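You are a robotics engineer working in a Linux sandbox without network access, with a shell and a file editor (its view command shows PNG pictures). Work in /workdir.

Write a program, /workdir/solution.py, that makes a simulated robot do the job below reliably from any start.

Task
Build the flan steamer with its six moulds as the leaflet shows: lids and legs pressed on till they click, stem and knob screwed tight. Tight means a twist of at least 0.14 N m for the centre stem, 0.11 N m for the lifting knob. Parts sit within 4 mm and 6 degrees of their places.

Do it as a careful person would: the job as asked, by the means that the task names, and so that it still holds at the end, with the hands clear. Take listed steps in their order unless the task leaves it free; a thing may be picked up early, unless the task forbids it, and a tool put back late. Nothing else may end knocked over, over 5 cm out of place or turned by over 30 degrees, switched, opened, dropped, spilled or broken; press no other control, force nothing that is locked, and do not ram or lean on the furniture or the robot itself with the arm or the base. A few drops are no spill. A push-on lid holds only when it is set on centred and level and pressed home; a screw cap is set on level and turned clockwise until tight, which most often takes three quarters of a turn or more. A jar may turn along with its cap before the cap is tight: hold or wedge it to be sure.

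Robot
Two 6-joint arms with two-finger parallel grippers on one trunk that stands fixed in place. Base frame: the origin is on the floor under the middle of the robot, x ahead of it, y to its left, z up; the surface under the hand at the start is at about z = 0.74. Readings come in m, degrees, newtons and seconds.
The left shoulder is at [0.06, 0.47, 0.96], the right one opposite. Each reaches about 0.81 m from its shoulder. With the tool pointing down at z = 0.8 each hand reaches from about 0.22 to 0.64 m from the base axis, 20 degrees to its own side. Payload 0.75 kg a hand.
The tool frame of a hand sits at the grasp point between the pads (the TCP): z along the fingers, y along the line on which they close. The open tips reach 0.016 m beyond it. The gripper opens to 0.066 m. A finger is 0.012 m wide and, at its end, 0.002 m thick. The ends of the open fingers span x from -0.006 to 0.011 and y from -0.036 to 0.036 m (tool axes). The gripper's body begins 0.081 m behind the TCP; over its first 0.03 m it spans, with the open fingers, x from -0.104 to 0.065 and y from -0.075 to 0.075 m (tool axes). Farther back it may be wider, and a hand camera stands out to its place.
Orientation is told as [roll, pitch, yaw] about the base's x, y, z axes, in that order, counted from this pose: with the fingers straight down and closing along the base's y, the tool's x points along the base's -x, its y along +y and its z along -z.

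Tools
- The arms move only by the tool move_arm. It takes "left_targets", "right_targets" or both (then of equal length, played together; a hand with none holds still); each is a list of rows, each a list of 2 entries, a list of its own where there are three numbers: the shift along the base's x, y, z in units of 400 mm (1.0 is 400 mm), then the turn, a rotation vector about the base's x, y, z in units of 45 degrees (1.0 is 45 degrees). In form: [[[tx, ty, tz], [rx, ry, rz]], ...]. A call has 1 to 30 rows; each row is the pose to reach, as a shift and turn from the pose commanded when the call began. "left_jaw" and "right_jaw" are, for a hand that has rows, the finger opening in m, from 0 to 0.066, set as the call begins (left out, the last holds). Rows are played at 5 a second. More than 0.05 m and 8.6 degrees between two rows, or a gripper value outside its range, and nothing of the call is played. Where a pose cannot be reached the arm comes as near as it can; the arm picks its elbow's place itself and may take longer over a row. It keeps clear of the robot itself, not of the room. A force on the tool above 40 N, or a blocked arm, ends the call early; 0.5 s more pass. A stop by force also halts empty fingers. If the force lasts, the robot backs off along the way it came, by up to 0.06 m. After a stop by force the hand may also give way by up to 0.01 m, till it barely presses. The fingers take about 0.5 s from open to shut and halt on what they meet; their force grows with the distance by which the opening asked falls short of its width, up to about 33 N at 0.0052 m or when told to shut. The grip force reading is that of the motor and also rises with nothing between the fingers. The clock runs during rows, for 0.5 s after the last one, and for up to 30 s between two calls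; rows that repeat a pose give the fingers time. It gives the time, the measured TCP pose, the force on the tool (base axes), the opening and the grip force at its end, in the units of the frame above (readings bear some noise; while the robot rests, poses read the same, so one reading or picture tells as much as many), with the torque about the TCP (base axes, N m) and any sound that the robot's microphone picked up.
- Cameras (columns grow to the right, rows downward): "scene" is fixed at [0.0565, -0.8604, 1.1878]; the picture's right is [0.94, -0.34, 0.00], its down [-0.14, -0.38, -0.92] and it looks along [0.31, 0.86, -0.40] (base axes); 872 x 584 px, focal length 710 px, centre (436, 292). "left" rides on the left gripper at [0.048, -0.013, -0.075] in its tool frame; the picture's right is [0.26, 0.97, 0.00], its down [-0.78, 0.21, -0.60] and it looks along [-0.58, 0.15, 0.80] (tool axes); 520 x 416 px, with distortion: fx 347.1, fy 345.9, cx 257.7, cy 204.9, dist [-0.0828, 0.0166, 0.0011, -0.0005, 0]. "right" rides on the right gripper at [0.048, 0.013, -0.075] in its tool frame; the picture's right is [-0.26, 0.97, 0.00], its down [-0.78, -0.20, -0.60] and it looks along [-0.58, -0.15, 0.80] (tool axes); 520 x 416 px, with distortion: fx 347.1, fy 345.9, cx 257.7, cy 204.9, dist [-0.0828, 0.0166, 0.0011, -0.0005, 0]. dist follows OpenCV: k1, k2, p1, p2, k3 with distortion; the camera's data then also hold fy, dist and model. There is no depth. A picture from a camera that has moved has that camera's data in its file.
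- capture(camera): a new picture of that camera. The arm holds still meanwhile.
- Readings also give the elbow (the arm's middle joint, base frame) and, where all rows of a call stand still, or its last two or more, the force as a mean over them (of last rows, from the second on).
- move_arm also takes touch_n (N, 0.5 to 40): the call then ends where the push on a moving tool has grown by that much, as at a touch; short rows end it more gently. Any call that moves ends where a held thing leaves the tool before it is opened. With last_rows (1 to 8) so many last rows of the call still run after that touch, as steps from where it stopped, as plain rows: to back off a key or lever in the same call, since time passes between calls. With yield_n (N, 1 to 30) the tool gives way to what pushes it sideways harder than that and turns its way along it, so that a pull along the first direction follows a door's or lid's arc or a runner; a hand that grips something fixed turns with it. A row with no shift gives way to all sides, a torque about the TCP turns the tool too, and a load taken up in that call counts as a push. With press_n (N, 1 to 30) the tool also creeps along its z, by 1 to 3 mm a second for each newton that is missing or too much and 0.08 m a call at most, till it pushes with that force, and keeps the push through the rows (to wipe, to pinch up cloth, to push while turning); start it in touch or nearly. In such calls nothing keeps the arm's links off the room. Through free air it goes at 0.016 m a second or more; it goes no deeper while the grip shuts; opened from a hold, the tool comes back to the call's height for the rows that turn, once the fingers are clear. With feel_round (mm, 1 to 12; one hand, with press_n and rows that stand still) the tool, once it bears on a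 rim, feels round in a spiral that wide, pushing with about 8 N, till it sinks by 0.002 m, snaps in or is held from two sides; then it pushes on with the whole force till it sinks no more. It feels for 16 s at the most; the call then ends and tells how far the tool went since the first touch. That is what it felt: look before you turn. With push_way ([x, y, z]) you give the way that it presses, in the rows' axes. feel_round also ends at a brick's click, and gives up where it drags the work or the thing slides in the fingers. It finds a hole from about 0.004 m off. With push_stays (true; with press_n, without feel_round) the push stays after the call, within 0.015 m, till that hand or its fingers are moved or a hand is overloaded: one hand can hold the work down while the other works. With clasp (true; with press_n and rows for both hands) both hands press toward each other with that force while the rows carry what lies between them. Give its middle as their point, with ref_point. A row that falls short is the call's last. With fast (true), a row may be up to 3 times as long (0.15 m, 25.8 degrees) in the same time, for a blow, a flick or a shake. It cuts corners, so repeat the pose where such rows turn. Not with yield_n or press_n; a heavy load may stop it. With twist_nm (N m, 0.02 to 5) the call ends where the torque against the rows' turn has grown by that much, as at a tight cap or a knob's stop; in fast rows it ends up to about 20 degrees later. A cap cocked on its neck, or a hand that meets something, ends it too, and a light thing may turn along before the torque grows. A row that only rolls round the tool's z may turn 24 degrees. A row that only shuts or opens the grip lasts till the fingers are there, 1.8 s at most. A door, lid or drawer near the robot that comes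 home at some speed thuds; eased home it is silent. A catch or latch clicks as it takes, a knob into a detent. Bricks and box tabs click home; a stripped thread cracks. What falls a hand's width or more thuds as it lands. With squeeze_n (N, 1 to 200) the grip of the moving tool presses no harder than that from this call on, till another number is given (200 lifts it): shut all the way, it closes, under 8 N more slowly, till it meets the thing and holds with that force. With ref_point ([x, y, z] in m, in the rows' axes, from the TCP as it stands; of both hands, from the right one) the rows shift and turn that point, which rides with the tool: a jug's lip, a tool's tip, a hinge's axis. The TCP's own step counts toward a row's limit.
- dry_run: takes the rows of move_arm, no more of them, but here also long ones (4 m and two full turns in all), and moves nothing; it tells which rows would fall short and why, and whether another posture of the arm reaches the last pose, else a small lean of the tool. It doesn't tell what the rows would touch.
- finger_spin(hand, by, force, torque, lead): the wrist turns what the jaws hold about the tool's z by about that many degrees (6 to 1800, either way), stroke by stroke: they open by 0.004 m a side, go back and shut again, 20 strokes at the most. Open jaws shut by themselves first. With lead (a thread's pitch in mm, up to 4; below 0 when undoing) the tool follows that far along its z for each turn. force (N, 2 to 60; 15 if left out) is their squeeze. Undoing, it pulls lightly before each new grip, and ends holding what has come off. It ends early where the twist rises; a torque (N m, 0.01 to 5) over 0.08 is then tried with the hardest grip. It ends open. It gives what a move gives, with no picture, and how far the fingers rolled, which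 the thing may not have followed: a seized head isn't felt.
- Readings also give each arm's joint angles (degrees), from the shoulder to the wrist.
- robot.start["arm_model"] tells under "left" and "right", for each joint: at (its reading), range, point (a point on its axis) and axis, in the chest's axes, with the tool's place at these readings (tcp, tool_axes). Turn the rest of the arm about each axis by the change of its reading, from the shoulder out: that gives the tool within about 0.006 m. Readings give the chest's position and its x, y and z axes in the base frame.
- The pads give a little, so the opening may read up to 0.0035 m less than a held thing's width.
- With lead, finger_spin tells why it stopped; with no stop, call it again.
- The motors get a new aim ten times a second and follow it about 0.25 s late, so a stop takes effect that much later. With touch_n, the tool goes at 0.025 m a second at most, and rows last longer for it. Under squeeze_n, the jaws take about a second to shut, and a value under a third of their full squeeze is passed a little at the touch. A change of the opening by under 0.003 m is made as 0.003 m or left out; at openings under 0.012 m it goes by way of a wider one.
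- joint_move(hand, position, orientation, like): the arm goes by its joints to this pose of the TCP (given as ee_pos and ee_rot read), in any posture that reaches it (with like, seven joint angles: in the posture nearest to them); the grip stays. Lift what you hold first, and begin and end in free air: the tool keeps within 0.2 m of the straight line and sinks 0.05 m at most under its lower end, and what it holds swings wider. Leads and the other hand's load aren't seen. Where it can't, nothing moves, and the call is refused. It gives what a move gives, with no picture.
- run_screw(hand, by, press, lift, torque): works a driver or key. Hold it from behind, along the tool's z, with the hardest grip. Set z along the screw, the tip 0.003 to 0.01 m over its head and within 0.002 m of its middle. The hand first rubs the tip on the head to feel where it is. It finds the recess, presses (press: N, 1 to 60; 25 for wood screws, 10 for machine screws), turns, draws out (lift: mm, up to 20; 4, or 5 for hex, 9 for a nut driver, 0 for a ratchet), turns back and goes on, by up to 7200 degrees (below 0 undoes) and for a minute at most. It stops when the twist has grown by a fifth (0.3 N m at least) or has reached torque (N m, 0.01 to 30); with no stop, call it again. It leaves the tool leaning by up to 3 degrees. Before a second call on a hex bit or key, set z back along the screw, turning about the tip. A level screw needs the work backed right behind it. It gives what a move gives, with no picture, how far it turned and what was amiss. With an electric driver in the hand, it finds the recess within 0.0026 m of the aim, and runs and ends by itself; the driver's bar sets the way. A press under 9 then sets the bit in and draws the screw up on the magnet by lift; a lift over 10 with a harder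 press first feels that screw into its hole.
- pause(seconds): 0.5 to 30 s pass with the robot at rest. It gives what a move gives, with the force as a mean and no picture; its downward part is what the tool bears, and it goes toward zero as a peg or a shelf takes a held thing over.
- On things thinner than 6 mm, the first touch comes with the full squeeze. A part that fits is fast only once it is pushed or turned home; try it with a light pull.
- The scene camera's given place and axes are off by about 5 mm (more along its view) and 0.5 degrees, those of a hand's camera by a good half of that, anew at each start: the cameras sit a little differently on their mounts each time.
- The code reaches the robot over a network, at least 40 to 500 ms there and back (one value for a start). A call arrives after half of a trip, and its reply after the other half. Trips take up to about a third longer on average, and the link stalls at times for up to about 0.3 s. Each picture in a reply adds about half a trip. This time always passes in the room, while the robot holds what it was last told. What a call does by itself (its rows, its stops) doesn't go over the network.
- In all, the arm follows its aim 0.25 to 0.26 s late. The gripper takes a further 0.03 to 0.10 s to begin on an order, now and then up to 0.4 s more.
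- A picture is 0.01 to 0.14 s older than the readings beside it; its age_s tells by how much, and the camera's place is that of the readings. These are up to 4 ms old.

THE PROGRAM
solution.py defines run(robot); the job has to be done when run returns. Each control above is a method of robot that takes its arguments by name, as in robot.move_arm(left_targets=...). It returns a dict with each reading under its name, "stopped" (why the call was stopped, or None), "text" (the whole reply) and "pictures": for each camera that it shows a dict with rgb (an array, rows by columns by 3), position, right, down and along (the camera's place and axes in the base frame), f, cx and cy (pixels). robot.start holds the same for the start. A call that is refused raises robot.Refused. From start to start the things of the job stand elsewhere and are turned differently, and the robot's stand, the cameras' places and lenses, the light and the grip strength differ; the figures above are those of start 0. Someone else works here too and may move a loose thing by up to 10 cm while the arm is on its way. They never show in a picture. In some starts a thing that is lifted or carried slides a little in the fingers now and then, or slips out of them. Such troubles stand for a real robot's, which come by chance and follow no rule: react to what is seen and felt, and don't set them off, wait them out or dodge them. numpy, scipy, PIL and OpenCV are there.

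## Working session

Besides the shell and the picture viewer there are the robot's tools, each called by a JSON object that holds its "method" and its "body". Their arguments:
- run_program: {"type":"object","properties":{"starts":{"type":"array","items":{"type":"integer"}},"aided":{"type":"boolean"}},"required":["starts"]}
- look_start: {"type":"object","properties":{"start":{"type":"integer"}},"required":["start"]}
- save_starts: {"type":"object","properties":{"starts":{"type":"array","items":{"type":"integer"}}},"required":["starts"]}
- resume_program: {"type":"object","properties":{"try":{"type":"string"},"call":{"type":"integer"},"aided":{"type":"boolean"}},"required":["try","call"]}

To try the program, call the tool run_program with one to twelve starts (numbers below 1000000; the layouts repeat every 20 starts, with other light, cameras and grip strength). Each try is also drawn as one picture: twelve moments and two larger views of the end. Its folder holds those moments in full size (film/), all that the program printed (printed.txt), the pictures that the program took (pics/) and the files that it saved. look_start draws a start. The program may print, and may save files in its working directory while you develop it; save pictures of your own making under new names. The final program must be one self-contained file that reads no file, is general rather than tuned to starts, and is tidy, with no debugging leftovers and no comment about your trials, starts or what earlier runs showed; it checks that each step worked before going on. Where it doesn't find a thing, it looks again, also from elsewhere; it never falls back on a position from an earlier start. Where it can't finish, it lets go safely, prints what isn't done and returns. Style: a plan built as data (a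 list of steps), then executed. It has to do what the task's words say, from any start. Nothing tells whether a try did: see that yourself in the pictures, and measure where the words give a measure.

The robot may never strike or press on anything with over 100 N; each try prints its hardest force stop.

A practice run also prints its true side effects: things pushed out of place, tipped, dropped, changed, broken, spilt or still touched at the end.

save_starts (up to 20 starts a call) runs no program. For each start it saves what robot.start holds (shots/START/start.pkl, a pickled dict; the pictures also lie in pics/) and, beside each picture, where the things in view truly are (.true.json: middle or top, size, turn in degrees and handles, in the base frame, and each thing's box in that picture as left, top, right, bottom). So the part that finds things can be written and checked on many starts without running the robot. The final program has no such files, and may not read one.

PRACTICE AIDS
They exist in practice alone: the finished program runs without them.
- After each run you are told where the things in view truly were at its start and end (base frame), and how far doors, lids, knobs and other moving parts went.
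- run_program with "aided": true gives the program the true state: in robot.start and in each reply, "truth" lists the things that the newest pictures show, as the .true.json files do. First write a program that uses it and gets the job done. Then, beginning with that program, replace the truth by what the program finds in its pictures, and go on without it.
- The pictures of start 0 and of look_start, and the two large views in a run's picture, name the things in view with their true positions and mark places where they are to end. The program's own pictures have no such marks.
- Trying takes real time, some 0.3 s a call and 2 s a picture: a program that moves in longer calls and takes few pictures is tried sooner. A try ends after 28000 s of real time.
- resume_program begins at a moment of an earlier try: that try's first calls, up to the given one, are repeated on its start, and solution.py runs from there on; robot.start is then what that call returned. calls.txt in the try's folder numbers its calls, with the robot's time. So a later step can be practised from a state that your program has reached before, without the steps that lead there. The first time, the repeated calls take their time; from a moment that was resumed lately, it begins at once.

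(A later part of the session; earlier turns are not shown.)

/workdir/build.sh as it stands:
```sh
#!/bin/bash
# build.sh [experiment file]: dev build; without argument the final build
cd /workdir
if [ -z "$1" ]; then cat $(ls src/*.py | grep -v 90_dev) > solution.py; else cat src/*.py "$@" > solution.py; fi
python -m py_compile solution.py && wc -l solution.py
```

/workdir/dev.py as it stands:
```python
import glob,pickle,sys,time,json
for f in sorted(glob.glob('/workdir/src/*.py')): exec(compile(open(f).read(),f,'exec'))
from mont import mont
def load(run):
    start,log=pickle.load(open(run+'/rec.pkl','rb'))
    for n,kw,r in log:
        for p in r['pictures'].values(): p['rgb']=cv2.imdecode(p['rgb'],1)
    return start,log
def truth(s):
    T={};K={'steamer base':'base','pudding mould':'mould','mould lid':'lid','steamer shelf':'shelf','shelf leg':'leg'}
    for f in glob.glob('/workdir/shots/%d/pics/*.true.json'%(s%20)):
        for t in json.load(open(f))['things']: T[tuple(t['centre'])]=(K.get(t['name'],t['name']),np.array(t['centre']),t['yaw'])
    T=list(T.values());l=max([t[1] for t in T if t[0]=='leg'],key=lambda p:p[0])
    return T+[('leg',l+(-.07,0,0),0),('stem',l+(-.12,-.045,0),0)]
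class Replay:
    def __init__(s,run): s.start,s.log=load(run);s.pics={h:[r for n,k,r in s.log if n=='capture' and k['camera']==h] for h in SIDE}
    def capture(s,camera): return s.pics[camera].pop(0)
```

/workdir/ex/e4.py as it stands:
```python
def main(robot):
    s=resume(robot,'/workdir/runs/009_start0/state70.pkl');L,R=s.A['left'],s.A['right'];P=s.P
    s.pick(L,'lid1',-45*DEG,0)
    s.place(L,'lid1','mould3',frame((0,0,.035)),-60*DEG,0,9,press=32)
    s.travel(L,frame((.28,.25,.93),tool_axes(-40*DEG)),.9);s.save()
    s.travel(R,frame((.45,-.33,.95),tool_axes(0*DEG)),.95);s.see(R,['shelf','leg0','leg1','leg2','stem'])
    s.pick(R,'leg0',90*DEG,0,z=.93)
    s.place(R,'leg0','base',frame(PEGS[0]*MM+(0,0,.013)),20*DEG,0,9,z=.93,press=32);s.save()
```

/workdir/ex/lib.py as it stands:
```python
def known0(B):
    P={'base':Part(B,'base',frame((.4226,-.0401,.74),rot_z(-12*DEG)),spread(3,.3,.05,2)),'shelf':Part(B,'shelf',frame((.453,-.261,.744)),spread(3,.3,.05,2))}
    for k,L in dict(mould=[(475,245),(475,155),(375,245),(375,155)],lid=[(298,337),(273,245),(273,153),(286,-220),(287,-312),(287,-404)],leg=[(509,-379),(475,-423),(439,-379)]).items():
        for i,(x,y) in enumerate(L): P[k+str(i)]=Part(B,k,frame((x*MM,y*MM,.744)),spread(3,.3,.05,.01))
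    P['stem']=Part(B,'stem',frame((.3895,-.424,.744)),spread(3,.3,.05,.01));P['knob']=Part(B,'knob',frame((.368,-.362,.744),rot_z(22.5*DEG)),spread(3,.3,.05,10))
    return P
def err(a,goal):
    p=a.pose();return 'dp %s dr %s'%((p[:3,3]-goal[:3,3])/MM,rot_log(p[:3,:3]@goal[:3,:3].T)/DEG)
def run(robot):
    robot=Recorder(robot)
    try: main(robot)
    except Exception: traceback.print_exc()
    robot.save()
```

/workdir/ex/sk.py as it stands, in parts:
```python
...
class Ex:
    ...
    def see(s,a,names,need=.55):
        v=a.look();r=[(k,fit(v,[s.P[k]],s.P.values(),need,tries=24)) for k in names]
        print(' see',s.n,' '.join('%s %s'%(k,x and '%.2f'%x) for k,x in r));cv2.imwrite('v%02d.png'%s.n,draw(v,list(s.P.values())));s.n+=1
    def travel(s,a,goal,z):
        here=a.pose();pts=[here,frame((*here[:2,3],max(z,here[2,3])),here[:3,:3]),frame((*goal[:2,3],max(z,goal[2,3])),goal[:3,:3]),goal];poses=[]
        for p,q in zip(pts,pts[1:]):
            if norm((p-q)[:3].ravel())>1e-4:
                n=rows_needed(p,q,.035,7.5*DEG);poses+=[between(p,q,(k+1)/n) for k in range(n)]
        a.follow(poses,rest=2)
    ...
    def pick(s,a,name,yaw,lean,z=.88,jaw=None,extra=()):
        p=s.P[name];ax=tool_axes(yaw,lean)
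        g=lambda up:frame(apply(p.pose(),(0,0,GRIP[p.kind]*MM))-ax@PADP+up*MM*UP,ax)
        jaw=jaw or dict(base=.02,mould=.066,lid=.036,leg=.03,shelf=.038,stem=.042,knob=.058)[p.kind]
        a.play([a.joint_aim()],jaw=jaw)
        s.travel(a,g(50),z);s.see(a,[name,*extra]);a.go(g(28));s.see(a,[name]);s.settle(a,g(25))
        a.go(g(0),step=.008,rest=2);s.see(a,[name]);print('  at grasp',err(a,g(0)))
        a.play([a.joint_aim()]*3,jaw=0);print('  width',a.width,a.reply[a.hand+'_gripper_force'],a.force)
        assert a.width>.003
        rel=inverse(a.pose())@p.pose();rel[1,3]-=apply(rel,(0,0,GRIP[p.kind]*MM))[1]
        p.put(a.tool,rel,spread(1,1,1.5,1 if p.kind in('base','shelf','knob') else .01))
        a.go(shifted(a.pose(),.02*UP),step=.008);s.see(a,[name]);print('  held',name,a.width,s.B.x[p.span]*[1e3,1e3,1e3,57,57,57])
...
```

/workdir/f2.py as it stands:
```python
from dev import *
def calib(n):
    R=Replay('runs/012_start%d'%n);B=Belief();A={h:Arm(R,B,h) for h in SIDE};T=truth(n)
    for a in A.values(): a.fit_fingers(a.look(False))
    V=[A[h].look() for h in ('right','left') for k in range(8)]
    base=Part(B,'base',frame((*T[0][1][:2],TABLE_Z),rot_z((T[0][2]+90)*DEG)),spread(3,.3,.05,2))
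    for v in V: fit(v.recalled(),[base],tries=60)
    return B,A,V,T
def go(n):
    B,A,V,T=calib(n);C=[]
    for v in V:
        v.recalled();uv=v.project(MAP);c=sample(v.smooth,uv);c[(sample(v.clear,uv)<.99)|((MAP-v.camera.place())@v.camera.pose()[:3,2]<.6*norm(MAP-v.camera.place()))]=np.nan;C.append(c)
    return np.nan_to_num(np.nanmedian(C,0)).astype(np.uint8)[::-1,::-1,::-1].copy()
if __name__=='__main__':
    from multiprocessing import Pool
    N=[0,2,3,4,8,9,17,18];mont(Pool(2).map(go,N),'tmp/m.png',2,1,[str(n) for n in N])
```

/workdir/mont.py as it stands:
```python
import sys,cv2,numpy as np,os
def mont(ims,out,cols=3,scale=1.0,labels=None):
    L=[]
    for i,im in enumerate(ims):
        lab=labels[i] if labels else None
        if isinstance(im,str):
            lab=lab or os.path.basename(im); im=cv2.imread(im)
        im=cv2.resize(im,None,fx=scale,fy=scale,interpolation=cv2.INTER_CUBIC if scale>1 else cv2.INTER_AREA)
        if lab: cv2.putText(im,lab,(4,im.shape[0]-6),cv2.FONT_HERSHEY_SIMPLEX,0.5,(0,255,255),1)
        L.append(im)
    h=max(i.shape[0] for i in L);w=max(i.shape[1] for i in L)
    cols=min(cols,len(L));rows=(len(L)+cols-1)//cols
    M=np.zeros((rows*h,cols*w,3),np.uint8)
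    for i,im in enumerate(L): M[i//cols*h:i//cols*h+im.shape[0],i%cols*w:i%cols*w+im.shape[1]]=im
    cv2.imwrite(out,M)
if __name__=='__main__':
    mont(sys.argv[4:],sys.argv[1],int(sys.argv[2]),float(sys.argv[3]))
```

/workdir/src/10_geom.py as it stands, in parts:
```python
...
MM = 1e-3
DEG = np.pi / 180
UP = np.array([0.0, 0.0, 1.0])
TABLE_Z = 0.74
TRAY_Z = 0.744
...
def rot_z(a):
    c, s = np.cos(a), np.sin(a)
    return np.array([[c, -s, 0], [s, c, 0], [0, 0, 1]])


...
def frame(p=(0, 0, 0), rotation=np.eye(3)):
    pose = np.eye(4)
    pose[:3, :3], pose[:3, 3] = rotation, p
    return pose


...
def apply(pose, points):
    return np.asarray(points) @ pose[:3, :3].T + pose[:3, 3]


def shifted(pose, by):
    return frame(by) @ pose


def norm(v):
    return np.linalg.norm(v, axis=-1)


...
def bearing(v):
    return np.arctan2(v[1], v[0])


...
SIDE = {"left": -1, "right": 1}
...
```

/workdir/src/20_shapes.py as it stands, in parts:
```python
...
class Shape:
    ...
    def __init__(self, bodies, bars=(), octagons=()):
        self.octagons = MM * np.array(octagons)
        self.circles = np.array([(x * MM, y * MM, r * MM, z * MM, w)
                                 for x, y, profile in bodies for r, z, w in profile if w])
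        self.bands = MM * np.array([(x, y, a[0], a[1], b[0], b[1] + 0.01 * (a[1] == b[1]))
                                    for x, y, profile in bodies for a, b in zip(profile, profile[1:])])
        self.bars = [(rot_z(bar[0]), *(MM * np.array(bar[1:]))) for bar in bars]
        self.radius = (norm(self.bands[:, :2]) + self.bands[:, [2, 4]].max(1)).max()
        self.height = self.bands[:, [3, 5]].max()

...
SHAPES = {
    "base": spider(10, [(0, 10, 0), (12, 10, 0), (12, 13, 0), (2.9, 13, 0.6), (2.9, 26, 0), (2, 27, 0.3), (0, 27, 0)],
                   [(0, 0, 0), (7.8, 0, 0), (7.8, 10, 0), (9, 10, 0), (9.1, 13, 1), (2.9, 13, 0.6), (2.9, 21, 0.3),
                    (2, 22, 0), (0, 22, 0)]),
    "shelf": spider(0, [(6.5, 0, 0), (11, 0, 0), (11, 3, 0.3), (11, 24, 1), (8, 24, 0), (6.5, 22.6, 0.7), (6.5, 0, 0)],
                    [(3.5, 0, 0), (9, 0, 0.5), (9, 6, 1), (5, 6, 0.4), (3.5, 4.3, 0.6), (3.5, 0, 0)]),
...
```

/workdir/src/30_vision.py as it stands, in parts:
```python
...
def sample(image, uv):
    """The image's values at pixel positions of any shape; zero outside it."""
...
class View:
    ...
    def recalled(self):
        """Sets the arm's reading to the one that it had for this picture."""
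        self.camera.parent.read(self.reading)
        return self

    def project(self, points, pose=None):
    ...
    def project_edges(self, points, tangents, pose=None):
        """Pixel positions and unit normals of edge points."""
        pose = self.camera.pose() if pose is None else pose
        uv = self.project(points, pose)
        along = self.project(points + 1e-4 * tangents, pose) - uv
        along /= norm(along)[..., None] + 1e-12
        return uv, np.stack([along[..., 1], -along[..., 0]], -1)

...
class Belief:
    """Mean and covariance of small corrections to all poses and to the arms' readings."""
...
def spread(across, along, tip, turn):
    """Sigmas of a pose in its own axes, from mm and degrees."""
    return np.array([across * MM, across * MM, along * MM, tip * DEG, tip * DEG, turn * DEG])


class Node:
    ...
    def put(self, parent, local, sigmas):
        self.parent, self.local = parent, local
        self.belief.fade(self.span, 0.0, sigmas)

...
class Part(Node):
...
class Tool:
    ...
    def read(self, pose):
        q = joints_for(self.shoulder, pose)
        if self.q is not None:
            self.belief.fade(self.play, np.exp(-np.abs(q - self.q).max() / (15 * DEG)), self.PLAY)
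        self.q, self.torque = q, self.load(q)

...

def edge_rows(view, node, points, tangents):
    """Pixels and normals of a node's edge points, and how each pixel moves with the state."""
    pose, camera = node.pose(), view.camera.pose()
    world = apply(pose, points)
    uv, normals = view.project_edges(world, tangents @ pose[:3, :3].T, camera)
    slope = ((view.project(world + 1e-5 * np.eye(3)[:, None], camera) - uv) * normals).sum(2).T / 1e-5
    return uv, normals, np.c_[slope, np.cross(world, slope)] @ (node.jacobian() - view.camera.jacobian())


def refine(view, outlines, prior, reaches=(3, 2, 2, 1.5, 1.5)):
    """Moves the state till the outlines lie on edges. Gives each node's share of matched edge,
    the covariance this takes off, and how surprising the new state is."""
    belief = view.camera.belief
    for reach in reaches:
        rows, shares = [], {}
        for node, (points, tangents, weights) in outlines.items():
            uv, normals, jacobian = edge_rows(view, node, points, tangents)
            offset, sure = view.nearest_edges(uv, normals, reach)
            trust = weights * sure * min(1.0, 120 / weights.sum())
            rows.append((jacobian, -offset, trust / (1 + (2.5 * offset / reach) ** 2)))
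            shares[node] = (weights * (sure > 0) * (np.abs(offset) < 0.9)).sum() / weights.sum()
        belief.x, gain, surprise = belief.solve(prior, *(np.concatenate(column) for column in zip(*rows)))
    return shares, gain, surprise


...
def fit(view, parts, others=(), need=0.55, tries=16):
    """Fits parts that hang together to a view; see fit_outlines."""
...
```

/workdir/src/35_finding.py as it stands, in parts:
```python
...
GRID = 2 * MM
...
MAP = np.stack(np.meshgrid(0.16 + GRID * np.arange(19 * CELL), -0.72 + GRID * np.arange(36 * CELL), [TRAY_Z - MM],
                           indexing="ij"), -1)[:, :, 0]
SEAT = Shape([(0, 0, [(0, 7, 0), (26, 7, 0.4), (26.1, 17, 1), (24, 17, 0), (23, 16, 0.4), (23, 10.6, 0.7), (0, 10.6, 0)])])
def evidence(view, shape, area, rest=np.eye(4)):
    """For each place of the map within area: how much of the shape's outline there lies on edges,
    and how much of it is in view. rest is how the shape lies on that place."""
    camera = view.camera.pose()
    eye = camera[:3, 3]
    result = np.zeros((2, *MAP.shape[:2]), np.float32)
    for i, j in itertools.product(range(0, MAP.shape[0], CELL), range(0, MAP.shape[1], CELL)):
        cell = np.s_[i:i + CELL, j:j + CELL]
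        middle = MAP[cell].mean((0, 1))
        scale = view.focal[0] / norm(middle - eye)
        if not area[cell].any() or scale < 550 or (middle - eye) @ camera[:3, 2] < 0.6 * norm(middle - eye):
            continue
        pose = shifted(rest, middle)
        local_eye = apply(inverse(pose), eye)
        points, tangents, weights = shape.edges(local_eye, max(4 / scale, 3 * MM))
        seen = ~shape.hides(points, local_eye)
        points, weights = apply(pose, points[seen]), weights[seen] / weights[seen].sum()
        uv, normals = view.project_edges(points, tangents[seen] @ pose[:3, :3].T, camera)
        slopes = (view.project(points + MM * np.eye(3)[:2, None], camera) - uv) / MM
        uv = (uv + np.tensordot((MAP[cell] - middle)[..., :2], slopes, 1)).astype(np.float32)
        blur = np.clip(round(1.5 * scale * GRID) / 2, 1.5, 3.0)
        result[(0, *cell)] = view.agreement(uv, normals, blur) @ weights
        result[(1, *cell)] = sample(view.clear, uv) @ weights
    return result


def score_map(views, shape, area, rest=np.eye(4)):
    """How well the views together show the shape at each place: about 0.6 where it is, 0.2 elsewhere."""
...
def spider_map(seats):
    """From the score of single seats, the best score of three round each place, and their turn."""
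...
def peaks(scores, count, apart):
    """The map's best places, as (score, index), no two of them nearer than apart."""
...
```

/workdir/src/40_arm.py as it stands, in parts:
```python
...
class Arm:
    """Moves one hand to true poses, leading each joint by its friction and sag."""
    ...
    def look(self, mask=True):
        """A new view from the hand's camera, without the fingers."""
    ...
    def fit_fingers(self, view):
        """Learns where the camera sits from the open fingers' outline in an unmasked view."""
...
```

View /workdir/tmp/m.png

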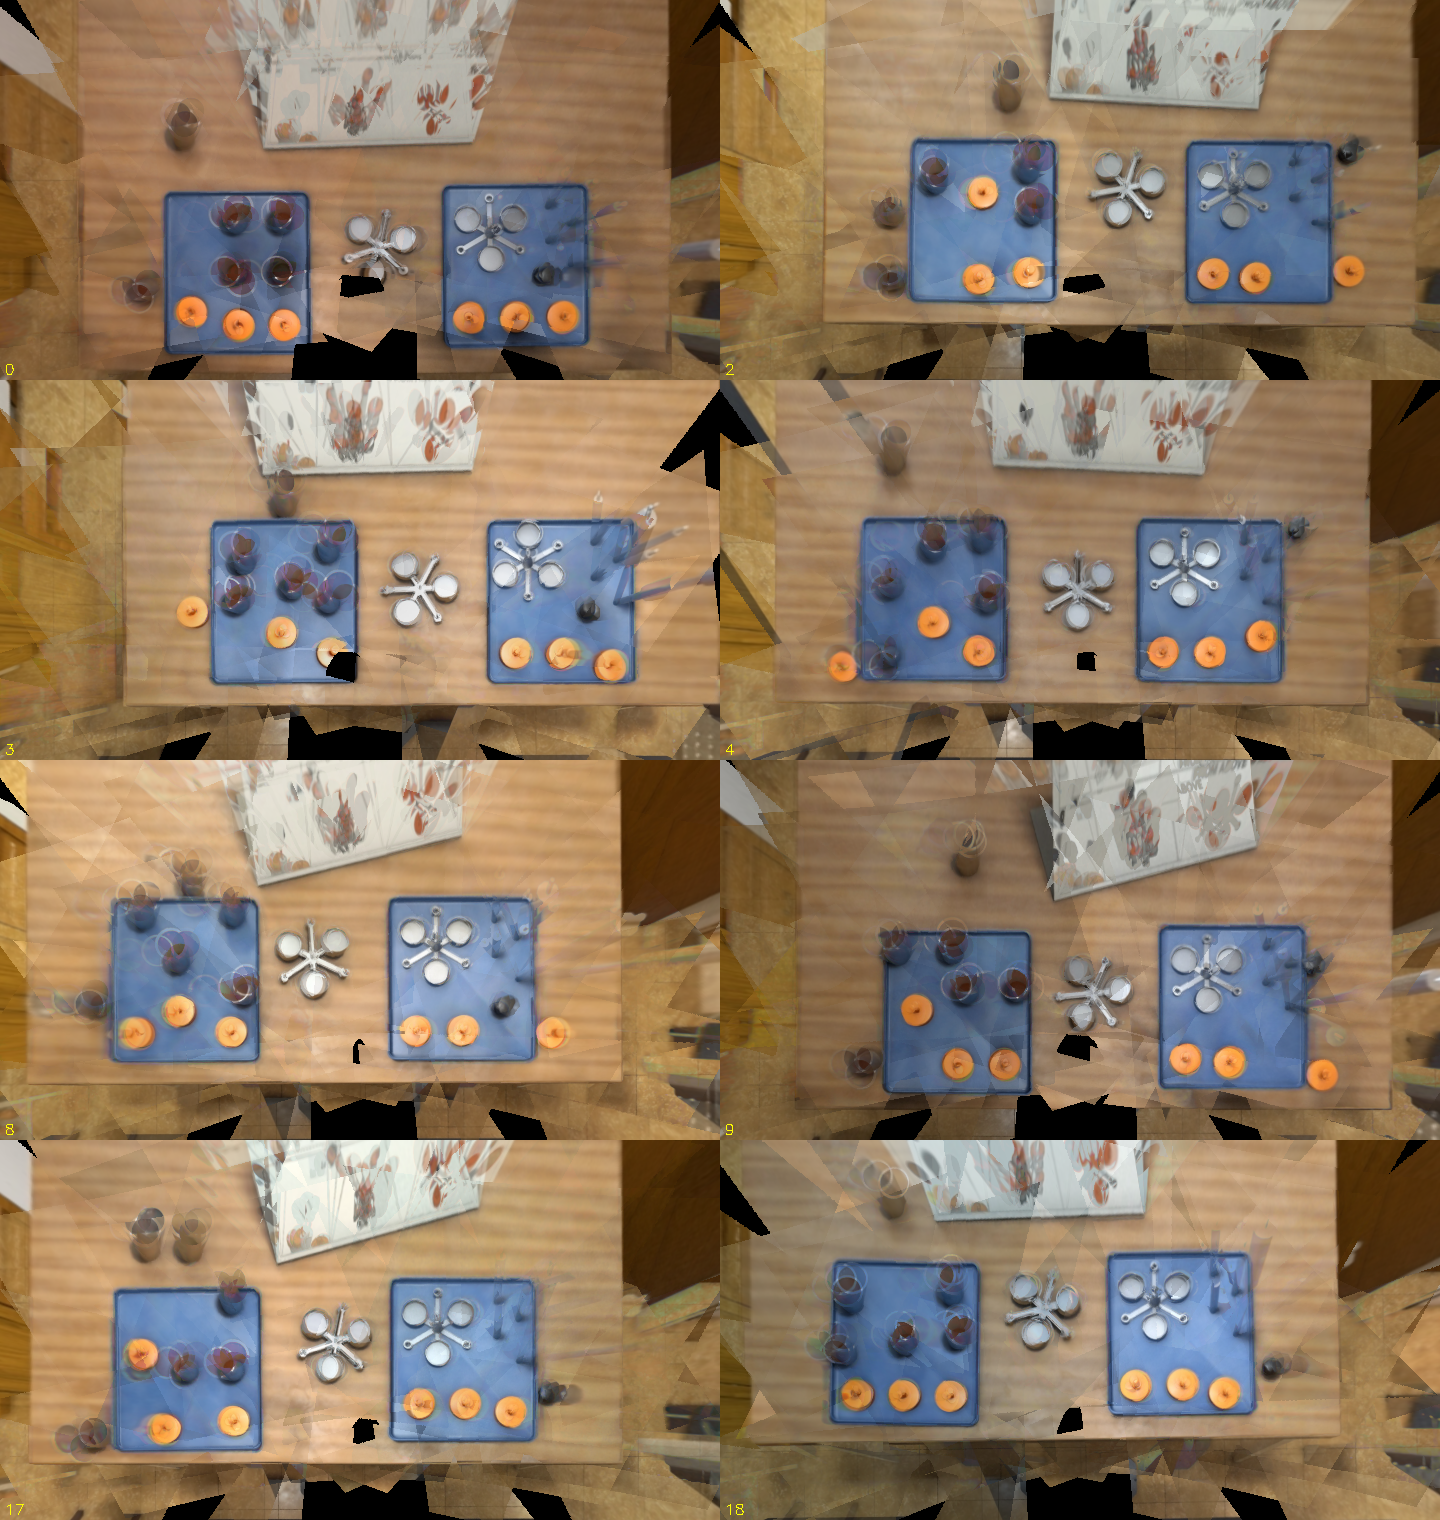

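```bash
cd /workdir
python - <<'E'
s=open('/workdir/src/35_finding.py').read()
s=s.replace('''        points, weights = apply(pose, points[seen]), weights[seen] / weights[seen].sum()
        uv, normals = view.project_edges(points, tangents[seen] @ pose[:3, :3].T, camera)
''','''        points = apply(pose, points[seen])
        uv, normals = view.project_edges(points, tangents[seen] @ pose[:3, :3].T, camera)
        weights = balanced(weights[seen], normals)
''')
s+='''

def table_picture(views):
    """The table's colours from above, one pixel for each place of the map."""
    layers = []
    for view in views:
        camera = view.recalled().camera.pose()
        uv, rays = view.project(MAP), MAP - camera[:3, 3]
        seen = (sample(view.clear, uv) > 0.99) & (rays @ camera[:3, 2] > 0.6 * norm(rays))
        layers.append(np.where(seen[..., None], sample(view.smooth, uv), np.inf))
    layers = np.sort(layers, 0)
    middle = np.isfinite(layers).sum(0, keepdims=True) // 2
    return np.nan_to_num(np.take_along_axis(layers, np.minimum(middle, len(views) - 1), 0)[0], posinf=0)


def patches(mask, least_area):
    """Convex outlines of the mask's large patches, as (column, row) corners, largest first."""
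    mask = cv2.morphologyEx(mask.astype(np.uint8), cv2.MORPH_OPEN, np.ones((5, 5), np.uint8))
    found = cv2.findContours(mask, cv2.RETR_EXTERNAL, cv2.CHAIN_APPROX_SIMPLE)[0]
    return [cv2.convexHull(c)[:, 0] for c in sorted(found, key=cv2.contourArea, reverse=True)
            if cv2.contourArea(c) * GRID ** 2 > least_area]


def depth_inside(outlines):
    """For each place of the map, how far inside the outlines it is; below zero outside."""
    mask = np.zeros(MAP.shape[:2], np.uint8)
    for corners in outlines:
        cv2.fillConvexPoly(mask, corners, 1)
    return GRID * (cv2.distanceTransform(mask, cv2.DIST_L2, 5) - cv2.distanceTransform(1 - mask, cv2.DIST_L2, 5))


def on_map(layer, points):
    return sample(layer, ((points - MAP[0, 0]) / GRID)[..., 1::-1])
'''
open('/workdir/src/35_finding.py','w').write(s)
s=open('/workdir/src/30_vision.py').read()
s=s.replace('''def edge_rows(''','''def balanced(weights, normals):
    """Weights that sum to one and keep long straight edges from outvoting the rest."""
    weights = weights / np.sqrt((normals @ normals.T) ** 16 @ weights)
    return weights / weights.sum()


def edge_rows(''')
s=s.replace('''shares[node] = (weights * (sure > 0) * (np.abs(offset) < 0.9)).sum() / weights.sum()''','''shares[node] = balanced(weights, normals) @ ((sure > 0) & (np.abs(offset) < 0.9))''')
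open('/workdir/src/30_vision.py','w').write(s)
E
cat > src/50_room.py <<'E'


# ---------------------------------------------------------------- the room

COUNTS = {"base": 1, "shelf": 1, "lid": 6, "mould": 6, "stem": 1, "knob": 1, "leg": 3}
EVERYWHERE = np.ones(MAP.shape[:2], bool)


def doubt(kind, across, along, tip, turn):
    """Sigmas of a part's pose; the turn of a round part does not count."""
    return spread(across, along, tip, turn if kind in ("base", "shelf", "knob") else 0.001)


class Room:
    """What has been found: the parts, the trays and the leaflet."""

    def __init__(self, belief):
        self.belief = belief
        self.lost = [Part(belief, kind, np.eye(4), np.zeros(6)) for kind, n in COUNTS.items() for _ in range(n)]
        self.parts = []
        self.in_tray = self.in_table = self.leaflet = None

    def read_table(self, views):
        """Finds the blue trays, the table between them, and the foot of the white leaflet."""
        red, _, blue = cv2.split(table_picture(views) + 1)
        blueness = (blue - red) / (blue + red)
        trays = patches(blueness > 0.12, 0.025)[:2]
        if len(trays) < 2:
            return False
        self.in_tray = depth_inside(trays)
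        self.in_table = depth_inside([cv2.convexHull(np.vstack(trays))])
        wood = np.median(blueness[(self.in_table > 0) & (self.in_tray < 0)])
        behind = (self.in_table < 0) & (MAP[..., 0] > MAP[self.in_table > 0][:, 0].mean())
        for corners in patches(behind & (blueness > wood / 2) & (red > 70), 0.01)[:1]:
            ends = MAP[cv2.approxPolyDP(corners, 5, True)[:, 0, 1], cv2.approxPolyDP(corners, 5, True)[:, 0, 0]]
            left, right = max(zip(ends, np.roll(ends, 1, 0)), key=lambda pair: pair[0][1] - pair[1][1])
            self.leaflet = frame((left + right) / 2, rot_z(bearing(left - right) - np.pi / 2)), norm(left - right) / 2
        return True

    def floor(self, point):
        """The height of what a thing stands on there, and how sure that is in mm."""
        depth = -1.0 if self.in_tray is None else on_map(self.in_tray, point)
        return (TRAY_Z if depth > 0 else TABLE_Z), (0.3 if abs(depth) > 0.012 else 2.0)

    def vacant(self, kind):
        """The places of the map where a part of this kind has room."""
        free = EVERYWHERE.copy()
        for part in self.parts:
            for centre, radius in zip(apply(part.pose(), part.shape.columns[:, :3]), part.shape.columns[:, 3]):
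                free &= norm(MAP[..., :2] - centre[:2]) > radius + min(SHAPES[kind].radius, 0.03) - 5 * MM
        return free

    def candidates(self, kind, views, area, count):
        area = area & self.vacant(kind)
        if kind in ("base", "shelf"):
            around = cv2.dilate(area.astype(np.uint8), np.ones((55, 55), np.uint8)) > 0
            scores, turns = spider_map(score_map(views, SEAT, around))
        else:
            scores, turns = score_map(views, SHAPES[kind], area), np.zeros(area.shape)
        return [frame((*MAP[index][:2], self.floor(MAP[index])[0]), rot_z(turns[index]))
                for score, index in peaks(scores * area, count, 0.015) if score > 0.1]

    def try_at(self, part, pose, views, across):
        """Fits the part near a pose to the views; gives how well they bear it out."""
        part.put(None, pose, doubt(part.kind, across, self.floor(pose[:3, 3])[1], 0.1, 15 if part.kind == "knob" else 4))
        shares = [fit(view.recalled(), [part], self.parts, 0.5, int(4 * across)) for view in views]
        shares = [share for share in shares if share is not None]
        return sum(shares) / (len(shares) + 0.15)

    def locate(self, kind, views, area=EVERYWHERE, across=3.0):
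        """Looks in the views for the lost parts of a kind."""
        lost = [part for part in self.lost if part.kind == kind]
        if not lost:
            return
        known, rated = (self.belief.x.copy(), self.belief.cov.copy()), []
        for pose in self.candidates(kind, views, area, 2 * len(lost) + 4):
            rated.append((self.try_at(lost[0], pose, views, across), pose, lost[0].place()))
            self.belief.x, self.belief.cov = known[0].copy(), known[1].copy()
        rated.sort(key=lambda entry: -entry[0])
        print(kind, ' '.join('%.2f' % r[0] for r in rated))  # DEV
        for share, pose, place in rated:
            if lost and share > 0.5 and on_map(self.vacant(kind).astype(np.float32), place) > 0.5:
                self.try_at(lost[0], pose, views, across)
                self.lost.remove(lost[0])
                self.parts.append(lost.pop(0))
E
python - <<'E'
s=open('/workdir/src/20_shapes.py').read()
s=s.replace('''        self.bars = [(rot_z''','''        self.columns = MM * np.array([(x, y, 0, max(r for r, _, _ in profile)) for x, y, profile in bodies])
        self.bars = [(rot_z''')
open('/workdir/src/20_shapes.py','w').write(s)
E
cat > f1.py <<'E'
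from dev import *
import io,contextlib
def go(n):
  with contextlib.redirect_stdout(io.StringIO()) as o:
    R=Replay('runs/012_start%d'%n);B=Belief();A={h:Arm(R,B,h) for h in SIDE};T=truth(n);t0=time.time();W=Room(B);print('START',n,end=' ')
    for a in A.values(): print('f%.2f'%a.fit_fingers(a.look(False)),end=' ')
    V=[A[h].look() for h in ('right','left') for k in range(8)]
    for v in V[:3]:
        W.locate('base',[v],np.abs(MAP[...,1])<.2,20)
        if W.parts: break
    for v in V: fit(v.recalled(),W.parts,tries=60)
    W.read_table(V);print('leaflet',W.leaflet[0][:2,3],'%.0f %.2f'%(bearing(W.leaflet[0][:,0])/DEG,W.leaflet[1]),'%.0fs'%(time.time()-t0))
    for k in COUNTS: W.locate(k,V)
    for p in W.parts:
        t=min(T,key=lambda t:norm(t[1][:2]-p.place()[:2]));d=norm(t[1][:2]-p.place()[:2])*1000
        print('%s%.0f'%(p.kind[:2],d) if d<15 else '%s%s'%(p.kind,p.place()[:2]),end=' ')
    print('lost',[p.kind for p in W.lost],'%.0fs'%(time.time()-t0),end='')
  return o.getvalue()
if __name__=='__main__':
    from multiprocessing import Pool
    for o in Pool(2).imap(go,[int(x) for x in sys.argv[1:]]): print(o)
E
OMP_NUM_THREADS=1 python f1.py 0 2 3 4 8 9 17 18
```

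```text
multiprocessing.pool.RemoteTraceback: 
"""
Traceback (most recent call last):
  File "/workdir/f1.py", line 9, in go
    W.locate('base',[v],np.abs(MAP[...,1])<.2,20)
    ~~~~~~~~^^^^^^^^^^^^^^^^^^^^^^^^^^^^^^^^^^^^^
  File "/workdir/src/50_room.py", line 82, in locate
    if lost and share > 0.5 and on_map(self.vacant(kind).astype(np.float32), place) > 0.5:
                                ~~~~~~^^^^^^^^^^^^^^^^^^^^^^^^^^^^^^^^^^^^^^^^^^^^^
  File "/workdir/src/35_finding.py", line 97, in on_map
    return sample(layer, ((points - MAP[0, 0]) / GRID)[..., 1::-1])
  File "/workdir/src/30_vision.py", line 9, in sample
    return values.reshape(-1, *image.shape[2:])[:count].reshape(*uv.shape[:-1], *image.shape[2:])
           ~~~~~~~~~~~~~~~~~~~~~~~~~~~~~~~~~~~~~~~~~~~~~~~~~~~~^^^^^^^^^^^^^^^^^^^^^^^^^^^^^^^^^^
TypeError: reshape() takes exactly 1 argument (0 given)
"""

The above exception was the direct cause of the following exception:

Traceback (most recent call last):
  File "/workdir/f1.py", line 21, in <module>
    for o in Pool(2).imap(go,[int(x) for x in sys.argv[1:]]): print(o)
             ~~~~~~~~~~~~^^^^^^^^^^^^^^^^^^^^^^^^^^^^^^^^^^^
TypeError: reshape() takes exactly 1 argument (0 given)
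```

```bash
cd /workdir; sed -i 's/\.reshape(\*uv.shape\[:-1\], \*image.shape\[2:\])/.reshape(uv.shape[:-1] + image.shape[2:])/' src/30_vision.py; OMP_NUM_THREADS=1 python f1.py 0 2 3 4 8 9 17 18
```

```text
START 0 f0.98 f0.99 base 0.73 0.72 0.33 0.28 0.12 0.09
leaflet [ 0.63 -0.01] 2 0.20 14s
shelf 0.79 0.40 0.35 0.33 0.18 0.10
lid 0.87 0.86 0.84 0.82 0.81 0.75 0.43 0.35 0.33 0.32 0.32 0.31 0.31 0.30 0.26 0.26
mould 0.86 0.85 0.85 0.85 0.85 0.84 0.83 0.83 0.80 0.77 0.77 0.59 0.27 0.22 0.21 0.20
stem 
knob 0.70 0.37 0.35 0.28 0.24 0.18
leg 0.78 0.72 0.61 0.40 0.29 0.29 0.26 0.25 0.25 0.18
ba4 sh2 li4 li3 li4 li3 li2 li4 mo5 mo4 mo5 mo5 mo6 mo4 knob[ 0.36 -0.36] le2 le2 le3 lost ['stem'] 75s
START 2 f0.97 f0.96 base 0.72 0.32 0.25 0.20 0.19 0.18
leaflet [ 0.71 -0.16] -3 0.20 14s
shelf 0.76 0.39 0.36 0.32 0.18 0.12
lid 0.89 0.83 0.82 0.82 0.79 0.75 0.41 0.40 0.33 0.32 0.32 0.31 0.30 0.30 0.27 0.09
mould 0.87 0.86 0.85 0.82 0.80 0.78 0.76 0.72 0.71 0.70 0.27 0.23 0.22 0.22 0.15 0.14
stem 
knob 0.63 0.40 0.34 0.30 0.25 0.00
leg 0.76 0.72 0.61 0.36 0.28 0.27 0.23 0.18 0.15 0.00
ba5 sh6 li3 li3 li5 li6 li6 li7 mo5 mo5 mo4 mo5 mo9 mo4 knob[ 0.6  -0.53] le7 le7 le7 lost ['stem'] 72s
START 3 f0.95 f0.95 base 0.73 0.26 0.20 0.17 0.16 0.12
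leaflet [ 0.73 -0.01] 2 0.21 12s
shelf 0.80 0.38 0.32 0.29 0.23 0.14
lid 0.89 0.85 0.85 0.83 0.81 0.81 0.80 0.36 0.33 0.32 0.31 0.31 0.31 0.26 0.25 0.23
mould 0.89 0.85 0.85 0.84 0.84 0.83 0.69 0.29 0.28 0.24 0.23 0.22 0.21 0.18 0.17 0.15
stem 
knob 0.75 0.31 0.30 0.00 0.00 0.00
leg 0.86 0.76 0.71 0.28 0.26 0.21 0.21 0.20 0.19 0.00
ba11 sh11 li11 li9 li11 li9 li8 li13 mo11 mo12 mo12 mo13 mo12 mo13 knob[ 0.45 -0.45] le10 le10 le10 lost ['stem'] 65s
START 4 f0.70 f0.97 base 0.70 0.18 0.18 0.15 0.14 0.14
leaflet [ 0.74 -0.04] -2 0.21 12s
shelf 0.80 0.80 0.42 0.33 0.27 0.12
lid 0.85 0.84 0.81 0.80 0.80 0.74 0.39 0.38 0.35 0.34 0.30 0.28 0.28 0.28 0.27 0.23
mould 0.80 0.79 0.79 0.79 0.78 0.73 0.73 0.68 0.68 0.65 0.28 0.28 0.27 0.25 0.22 0.20
stem 
knob 0.57 0.37 0.32 0.31 0.21 0.19
leg 0.81 0.78 0.72 0.40 0.28 0.28 0.17 0.16 0.10 0.09
ba5 sh5 li5 li5 li5 li5 li4 li7 mo5 mo7 mo6 mo5 mo7 mo9 knob[ 0.61 -0.43] le6 le6 le7 lost ['stem'] 71s
START 8 f0.96 f0.98 base 0.63 0.62 0.27 0.23 0.20 0.13
leaflet [0.72 0.  ] 14 0.21 12s
shelf 0.80 0.80 0.45 0.37 0.34 0.17
lid 0.90 0.85 0.84 0.82 0.80 0.75 0.40 0.39 0.39 0.38 0.35 0.32 0.27 0.27 0.27 0.25
mould 0.85 0.83 0.82 0.81 0.78 0.77 0.76 0.76 0.75 0.75 0.74 0.24 0.23 0.22 0.21 0.17
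stem 
knob 0.71 0.69 0.39 0.37 0.35 0.27
leg 0.77 0.76 0.68 0.44 0.31 0.29 0.22 0.21 0.20 0.16
ba4 sh6 li5 li1 li6 li2 li1 li7 mo2 mo3 mo3 mo2 mo3 mo2 knob[ 0.42 -0.28] le7 le7 le7 lost ['stem'] 76s
START 9 f0.96 f0.96 base 0.69 0.37 0.32 0.31 0.17 0.14
leaflet [ 0.69 -0.15] 15 0.21 12s
shelf 0.78 0.57 0.39 0.33 0.29 0.23
lid 0.85 0.85 0.85 0.81 0.80 0.78 0.43 0.42 0.40 0.40 0.35 0.32 0.31 0.31 0.28 0.27
mould 0.86 0.85 0.84 0.83 0.81 0.81 0.79 0.75 0.30 0.28 0.24 0.22 0.22 0.21 0.17 0.16
stem 
knob 0.53 0.35 0.29 0.29 0.19 0.00
leg 0.76 0.75 0.62 0.38 0.37 0.17 0.16 0.12 0.00 0.00
ba3 sh3 li4 li3 li4 li4 li3 li5 mo3 mo2 mo3 mo4 mo2 mo5 knob[ 0.5  -0.46] le5 le5 le4 lost ['stem'] 73s
START 17 f0.96 f0.95 base 0.63 0.63 0.58 0.30 0.17 0.16
leaflet [ 0.73 -0.04] 15 0.21 13s
shelf 0.78 0.40 0.36 0.35 0.25 0.17
lid 0.88 0.84 0.84 0.83 0.82 0.73 0.73 0.39 0.36 0.35 0.30 0.30 0.29 0.29 0.25 0.21
mould 0.91 0.90 0.84 0.79 0.77 0.76 0.75 0.75 0.74 0.72 0.27 0.23 0.23 0.21 0.21 0.13
stem 
knob 0.71 0.66 0.39 0.31 0.31 0.25
leg 0.77 0.77 0.71 0.26 0.18 0.17 0.16 0.14 0.14 0.12
ba3 sh2 li2 li2 li2 li2 li3 li3 mo2 mo2 mo3 mo3 mo3 mo3 knob[ 0.41 -0.37] le2 le2 le3 lost ['stem'] 72s
START 18 f0.97 f0.96 base 0.64 0.43 0.21 0.13 0.12 0.12
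leaflet [0.76 0.08] 2 0.21 11s
shelf 0.76 0.39 0.38 0.37 0.13 0.13
lid 0.84 0.84 0.83 0.83 0.82 0.81 0.45 0.39 0.36 0.35 0.31 0.26 0.26 0.25 0.24 0.24
mould 0.84 0.82 0.82 0.79 0.75 0.74 0.73 0.62 0.59 0.49 0.31 0.22 0.21 0.20 0.20 0.14
stem 
knob 0.78 0.37 0.31 0.21 0.16 0.16
leg 0.73 0.72 0.69 0.68 0.34 0.29 0.25 0.24 0.23 0.15
ba10 sh9 li10 li6 li12 li13 li5 li7 mo13 mo11 mo12 mould[0.59 0.45] mo14 mould[0.78 0.37] knob[ 0.46 -0.38] le11 le10 le11 lost ['stem'] 68s/workdir/src/30_vision.py:235: RuntimeWarning: divide by zero encountered in divide
  weights = weights / np.sqrt((normals @ normals.T) ** 16 @ weights)
/workdir/src/30_vision.py:236: RuntimeWarning: invalid value encountered in divide
  return weights / weights.sum()
/workdir/src/30_vision.py:235: RuntimeWarning: divide by zero encountered in divide
  weights = weights / np.sqrt((normals @ normals.T) ** 16 @ weights)
/workdir/src/30_vision.py:236: RuntimeWarning: invalid value encountered in divide
  return weights / weights.sum()
/workdir/src/35_finding.py:45: RuntimeWarning: overflow encountered in divide
  return area * matched / (seen + 0.3)
/workdir/src/35_finding.py:45: RuntimeWarning: overflow encountered in divide
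  return area * matched / (seen + 0.3)
/workdir/src/35_finding.py:44: RuntimeWarning: overflow encountered in add
  matched, seen = matched + cv2.dilate(maps[0], np.ones((3, 3), np.uint8)), seen + maps[1]
```

```bash
cd /workdir
sed -i 's/\*\* 16 @ weights)/** 16 @ weights + 1e-3)/' src/30_vision.py
python - <<'E'
s=open('/workdir/src/50_room.py').read()
s=s.replace('''        lost = [part for part in self.lost if part.kind == kind]
        if not lost:
            return
        known, rated = (self.belief.x.copy(), self.belief.cov.copy()), []
        for pose in self.candidates(kind, views, area, 2 * len(lost) + 4):
            rated.append((self.try_at(lost[0], pose, views, across), pose, lost[0].place()))
            self.belief.x, self.belief.cov = known[0].copy(), known[1].copy()
        rated.sort(key=lambda entry: -entry[0])
        print(kind, ' '.join('%.2f' % r[0] for r in rated))  # DEV
        for share, pose, place in rated:
            if lost and share > 0.5 and on_map(self.vacant(kind).astype(np.float32), place) > 0.5:
                self.try_at(lost[0], pose, views, across)
                self.lost.remove(lost[0])
                self.parts.append(lost.pop(0))
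''','''        lost = [part for part in self.lost if part.kind == kind]
        poses = self.candidates(kind, views, area, 2 * len(lost) + 4) if lost else []
        for need in (0.68, 0.52):
            doubtful = []
            for pose in poses:
                if not lost:
                    return
                known = self.belief.x.copy(), self.belief.cov.copy()
                share = self.try_at(lost[0], pose, views, across)
                print(kind, '%.2f' % share, end=' ')  # DEV
                if share > need and on_map(self.vacant(kind).astype(np.float32), lost[0].place()) > 0.5:
                    self.lost.remove(lost[0])
                    self.parts.append(lost.pop(0))
                else:
                    self.belief.x, self.belief.cov = known
                    doubtful += [(share, pose)] * (0.52 < share <= need)
            poses = [pose for _, pose in sorted(doubtful, key=lambda entry: -entry[0])]
''').replace("doubtful += [(share, pose)] * (0.52 < share <= need)","doubtful += [(share, pose)] if share > 0.52 else []")
open('/workdir/src/50_room.py','w').write(s)
s=open('/workdir/ex/sk.py').read()
s=s.replace("s.n+=1\n","s.n+=1;s.v=v;return r[0][1] or 0\n",1)
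s=s.replace("s.travel(a,g(50),z);s.see(a,[name,*extra]);","""s.travel(a,g(50),z)
        if s.see(a,[name,*extra])<.55:
            a.go(shifted(a.pose(),.08*UP));s.see(a,[name]);W=Room.__new__(Room);W.belief=s.B;W.lost=[p];W.parts=[q for q in s.P.values() if q is not p];W.floor=lambda x:(.744,2)
            W.locate(p.kind,[s.v],norm(MAP-p.place())<.13);assert not W.lost;print('refound',p.place());s.travel(a,g(50),z);s.see(a,[name])
        """)
open('/workdir/ex/sk.py','w').write(s)
E
OMP_NUM_THREADS=1 python f1.py 2 9 | cut -c1-400; ./build.sh ex/lib.py ex/sk.py ex/e4.py
```

```text
START 2 f0.97 f0.96 base 0.72 leaflet [ 0.71 -0.16] -3 0.20 6s
shelf 0.76 lid 0.79 lid 0.83 lid 0.82 lid 0.88 lid 0.82 lid 0.76 mould 0.87 mould 0.87 mould 0.80 mould 0.85 mould 0.68 mould 0.75 mould 0.70 mould 0.23 mould 0.86 mould 0.79 mould 0.22 mould 0.22 mould 0.28 mould 0.14 mould 0.14 mould 0.70 mould 0.86 mould 0.79 mould 0.70 mould 0.70 mould 0.68 stem 0.79 knob 0.62 knob 0.25 knob 0.29 knob 0.39 knob 0.00 knob 0.33 knob 0.62 leg 0.77 leg 0.73 leg 0.
START 9 f0.96 f0.96 base 0.69 leaflet [ 0.69 -0.15] 15 0.21 5s
shelf 0.78 lid 0.85 lid 0.82 lid 0.85 lid 0.85 lid 0.80 lid 0.78 mould 0.86 mould 0.84 mould 0.79 mould 0.84 mould 0.76 mould 0.85 stem 0.75 knob 0.52 knob 0.29 knob 0.00 knob 0.19 knob 0.36 knob 0.29 leg 0.76 leg 0.77 leg 0.66 leg 0.15 leg 0.00 leg 0.18 leg 0.12 leg 0.41 leg 0.36 leg 0.14 leg 0.66 ba3 sh3 li4 li4 li3 li4 li3 li4 mo3 mo4 mo2 mo3 mo5 mo2 st4 le4 le4 le4 lost ['knob'] 42s
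1037 solution.py
```

{"method": "resume_program", "body": {"try": "009_start0", "call": 70, "aided": true}}

```text
start 0: the program ran to its end; ended at 206 s after 77 calls; force stops 0; side effects: none; picture: runs/013_start0/film.png
truly, at the start (base frame, m): steamer base middle [0.423, -0.04, 0.753], turned -102.0 degrees; pudding mould middle [0.644, 0.351, 0.761], turned 42.0 degrees; pudding mould middle [0.475, 0.245, 0.765], turned -90.0 degrees; pudding mould middle [0.475, 0.155, 0.765], turned -90.0 degrees; pudding mould middle [0.342, 0.427, 0.761], turned 44.0 degrees; pudding mould middle [0.375, 0.245, 0.765], turned -90.0 degrees; pudding mould middle [0.375, 0.155, 0.765], turned -90.0 degrees; steamer shelf middle [0.453, -0.261, 0.756], turned -90.0 degrees; mould lid middle [0.298, 0.337, 0.755], turned -13.0 degrees; mould lid middle [0.273, 0.245, 0.755], turned -90.0 degrees; mould lid middle [0.273, 0.153, 0.755], turned -90.0 degrees; mould lid middle [0.286, -0.22, 0.755], turned -90.0 degrees; mould lid middle [0.287, -0.312, 0.755], turned -90.0 degrees; mould lid middle [0.287, -0.404, 0.755], turned -90.0 degrees; shelf leg middle [0.509, -0.379, 0.782], turned -90.0 degrees; shelf leg middle [0.475, -0.423, 0.782], turned -90.0 degrees
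truly, at the end (base frame, m): steamer base middle [0.301, -0.02, 0.753], turned -103.0 degrees; pudding mould middle [0.644, 0.351, 0.761], turned 42.0 degrees; pudding mould middle [0.475, 0.245, 0.765], turned -90.0 degrees; pudding mould middle [0.475, 0.155, 0.765], turned -90.0 degrees; pudding mould middle [0.342, 0.427, 0.761], turned 44.0 degrees; pudding mould middle [0.375, 0.245, 0.765], turned -90.0 degrees; pudding mould middle [0.338, 0.018, 0.774], turned -106.0 degrees; steamer shelf middle [0.453, -0.261, 0.756], turned -90.0 degrees; mould lid middle [0.298, 0.337, 0.755], turned -13.0 degrees; mould lid middle [0.338, 0.018, 0.8], turned -106.0 degrees; mould lid middle [0.273, 0.153, 0.755], turned -90.0 degrees; mould lid middle [0.286, -0.22, 0.755], turned -90.0 degrees; mould lid middle [0.287, -0.312, 0.755], turned -90.0 degrees; mould lid middle [0.287, -0.404, 0.755], turned -90.0 degrees; shelf leg middle [0.368, -0.036, 0.793], turned -155.0 degrees; shelf leg middle [0.475, -0.423, 0.782], turned -90.0 degrees
 see 0 lid1 0.04
 see 1 lid1 0.02
lid 0.76 refound [0.3  0.23 0.74]
 see 2 lid1 0.84
 see 3 lid1 0.85
  settle 3 [ 0.01  0.38 -0.25]
 see 4 lid1 0.87
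  at grasp dp [0.36 0.9  0.12] dr [ 0.07 -0.4   0.02]
  width 0.0159 32.7 [-0.6  1.3  5.5]
 see 5 lid1 0.88
  held lid1 0.0159 [ 0.56 -0.58  0.13 -0.18 -0.23  0.  ]
 see 6 lid1 0.80 mould3 None base 0.84
 see 7 lid1 0.77 mould3 None base 0.86
  settle 2 [ 0.34 -0.12  0.79]
  entering [-0.58  0.88  7.72] [-2.7  7.1  0.8]
  down [ 0.61 -0.98  2.55] [ 0.4 -0.1  7.7]
  press 4.0 [ 0.29 -0.31 -0.31] [ 3.2 -4.4 16.8] 0.0159
  press 8.0 [ 0.27 -0.31 -0.33] [-0.4 -0.8 16.5] 0.0159
  press 12.0 [ 0.27 -0.21 -0.43] [ 0.1 -2.  17.8] 0.0159
  #100 move_arm   heard: snap
  press 16.0 [ 0.07 -0.03 -1.45] [-1.7  1.  18.5] 0.0159
  press 20.0 [ 0.07  0.07 -1.55] [-0.5 -1.5 23. ] 0.0159
  press 24.0 [ 0.06  0.16 -1.77] [-1.3  0.8 24.3] 0.0159
  press 28.0 [ 0.05  0.26 -1.88] [ 4.4 -6.4 28.1] 0.0159
  press 32.0 [ 0.05  0.07 -1.88] [ 3.6 -6.6 30.1] 0.0159
  relax [-0.23 -0.11 -1.64] [-4.9  8.1  4.1]
 see 8 lid1 0.82 mould3 None base 0.83
  final [-0.01  0.14  1.06] 0.21972107362672486
 see 9 lid1 0.78 mould3 None
  placed lid1 [-0.17 -0.36  1.03] 0.1684725769073899
SAVED state110.pkl
 see 10 shelf 0.81 leg0 0.81 leg1 0.80 leg2 0.81 stem 0.77
 see 11 leg0 0.70
 see 12 leg0 0.72
  settle 3 [-0.42  0.17 -0.09]
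 see 13 leg0 0.76
  at grasp dp [-0.11  0.96 -0.1 ] dr [-0.27 -0.09  0.03]
  width 0.0125 32.9 [2.8 0.  8.2]
 see 14 leg0 0.74
  held leg0 0.0125 [ 0.37  2.71 -0.04  2.07 -0.4  -0.  ]
 see 15 leg0 0.55 base 0.83
 see 16 leg0 0.46 base 0.83
  settle 3 [ 0.38 -0.36 -0.45]
  entering [ 0.75 -0.53  8.84] [1.8 3.  9.9]
  down [4.39 2.28 8.57] [ 5.   3.8 17.8]
  press 4.0 [ 0.48 -0.19 -0.21] [ 6.   3.7 18.4] 0.0126
  press 8.0 [ 0.37 -0.58 -0.42] [ 5.1  5.4 22.4] 0.0125
  press 12.0 [ 0.37 -0.78 -0.52] [ 3.1 -1.  23.7] 0.0125
  press 16.0 [-0.41 -1.68 -2.11] [ 3.6  3.1 23.5] 0.0125
  press 20.0 [-1.7  -2.63 -5.34] [ 0.9  1.3 23.3] 0.0124
  press 24.0 [-10.2   -5.88 -22.53] [ 3.2  3.7 18.8] 0.0134
  press 28.0 [-10.1   -5.98 -22.93] [-2.4 -2.6 17.7] 0.0123
  press 32.0 [-10.19  -6.07 -23.22] [ 3.5  4.1 23.4] 0.0124
  relax [ -9.52  -5.29 -22.26] [-6.6 -7.7 -0.1]
 see 17 leg0 0.25 base 0.77
  final [ -7.4   -3.86 -12.8 ] 1.4055149079924236
 see 18 leg0 0.31 base 0.85
  placed leg0 [ -5.69  -4.85 -12.54] 1.4084459720823765
SAVED state147.pkl
```

```bash
cd /workdir; head -45 runs/013*/printed.txt
```

```text
 see 0 lid1 0.04
 see 1 lid1 0.02
lid 0.76 refound [0.3  0.23 0.74]
 see 2 lid1 0.84
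 see 3 lid1 0.85
  settle 3 [ 0.01  0.38 -0.25]
 see 4 lid1 0.87
  at grasp dp [0.36 0.9  0.12] dr [ 0.07 -0.4   0.02]
  width 0.0159 32.7 [-0.6  1.3  5.5]
 see 5 lid1 0.88
  held lid1 0.0159 [ 0.56 -0.58  0.13 -0.18 -0.23  0.  ]
 see 6 lid1 0.80 mould3 None base 0.84
 see 7 lid1 0.77 mould3 None base 0.86
  settle 2 [ 0.34 -0.12  0.79]
  entering [-0.58  0.88  7.72] [-2.7  7.1  0.8]
  down [ 0.61 -0.98  2.55] [ 0.4 -0.1  7.7]
  press 4.0 [ 0.29 -0.31 -0.31] [ 3.2 -4.4 16.8] 0.0159
  press 8.0 [ 0.27 -0.31 -0.33] [-0.4 -0.8 16.5] 0.0159
  press 12.0 [ 0.27 -0.21 -0.43] [ 0.1 -2.  17.8] 0.0159
  #100 move_arm   heard: snap
  press 16.0 [ 0.07 -0.03 -1.45] [-1.7  1.  18.5] 0.0159
  press 20.0 [ 0.07  0.07 -1.55] [-0.5 -1.5 23. ] 0.0159
  press 24.0 [ 0.06  0.16 -1.77] [-1.3  0.8 24.3] 0.0159
  press 28.0 [ 0.05  0.26 -1.88] [ 4.4 -6.4 28.1] 0.0159
  press 32.0 [ 0.05  0.07 -1.88] [ 3.6 -6.6 30.1] 0.0159
  relax [-0.23 -0.11 -1.64] [-4.9  8.1  4.1]
 see 8 lid1 0.82 mould3 None base 0.83
  final [-0.01  0.14  1.06] 0.21972107362672486
 see 9 lid1 0.78 mould3 None
  placed lid1 [-0.17 -0.36  1.03] 0.1684725769073899
SAVED state110.pkl
 see 10 shelf 0.81 leg0 0.81 leg1 0.80 leg2 0.81 stem 0.77
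 see 11 leg0 0.70
 see 12 leg0 0.72
  settle 3 [-0.42  0.17 -0.09]
 see 13 leg0 0.76
  at grasp dp [-0.11  0.96 -0.1 ] dr [-0.27 -0.09  0.03]
  width 0.0125 32.9 [2.8 0.  8.2]
 see 14 leg0 0.74
  held leg0 0.0125 [ 0.37  2.71 -0.04  2.07 -0.4  -0.  ]
 see 15 leg0 0.55 base 0.83
 see 16 leg0 0.46 base 0.83
  settle 3 [ 0.38 -0.36 -0.45]
  entering [ 0.75 -0.53  8.84] [1.8 3.  9.9]
  down [4.39 2.28 8.57] [ 5.   3.8 17.8]
```

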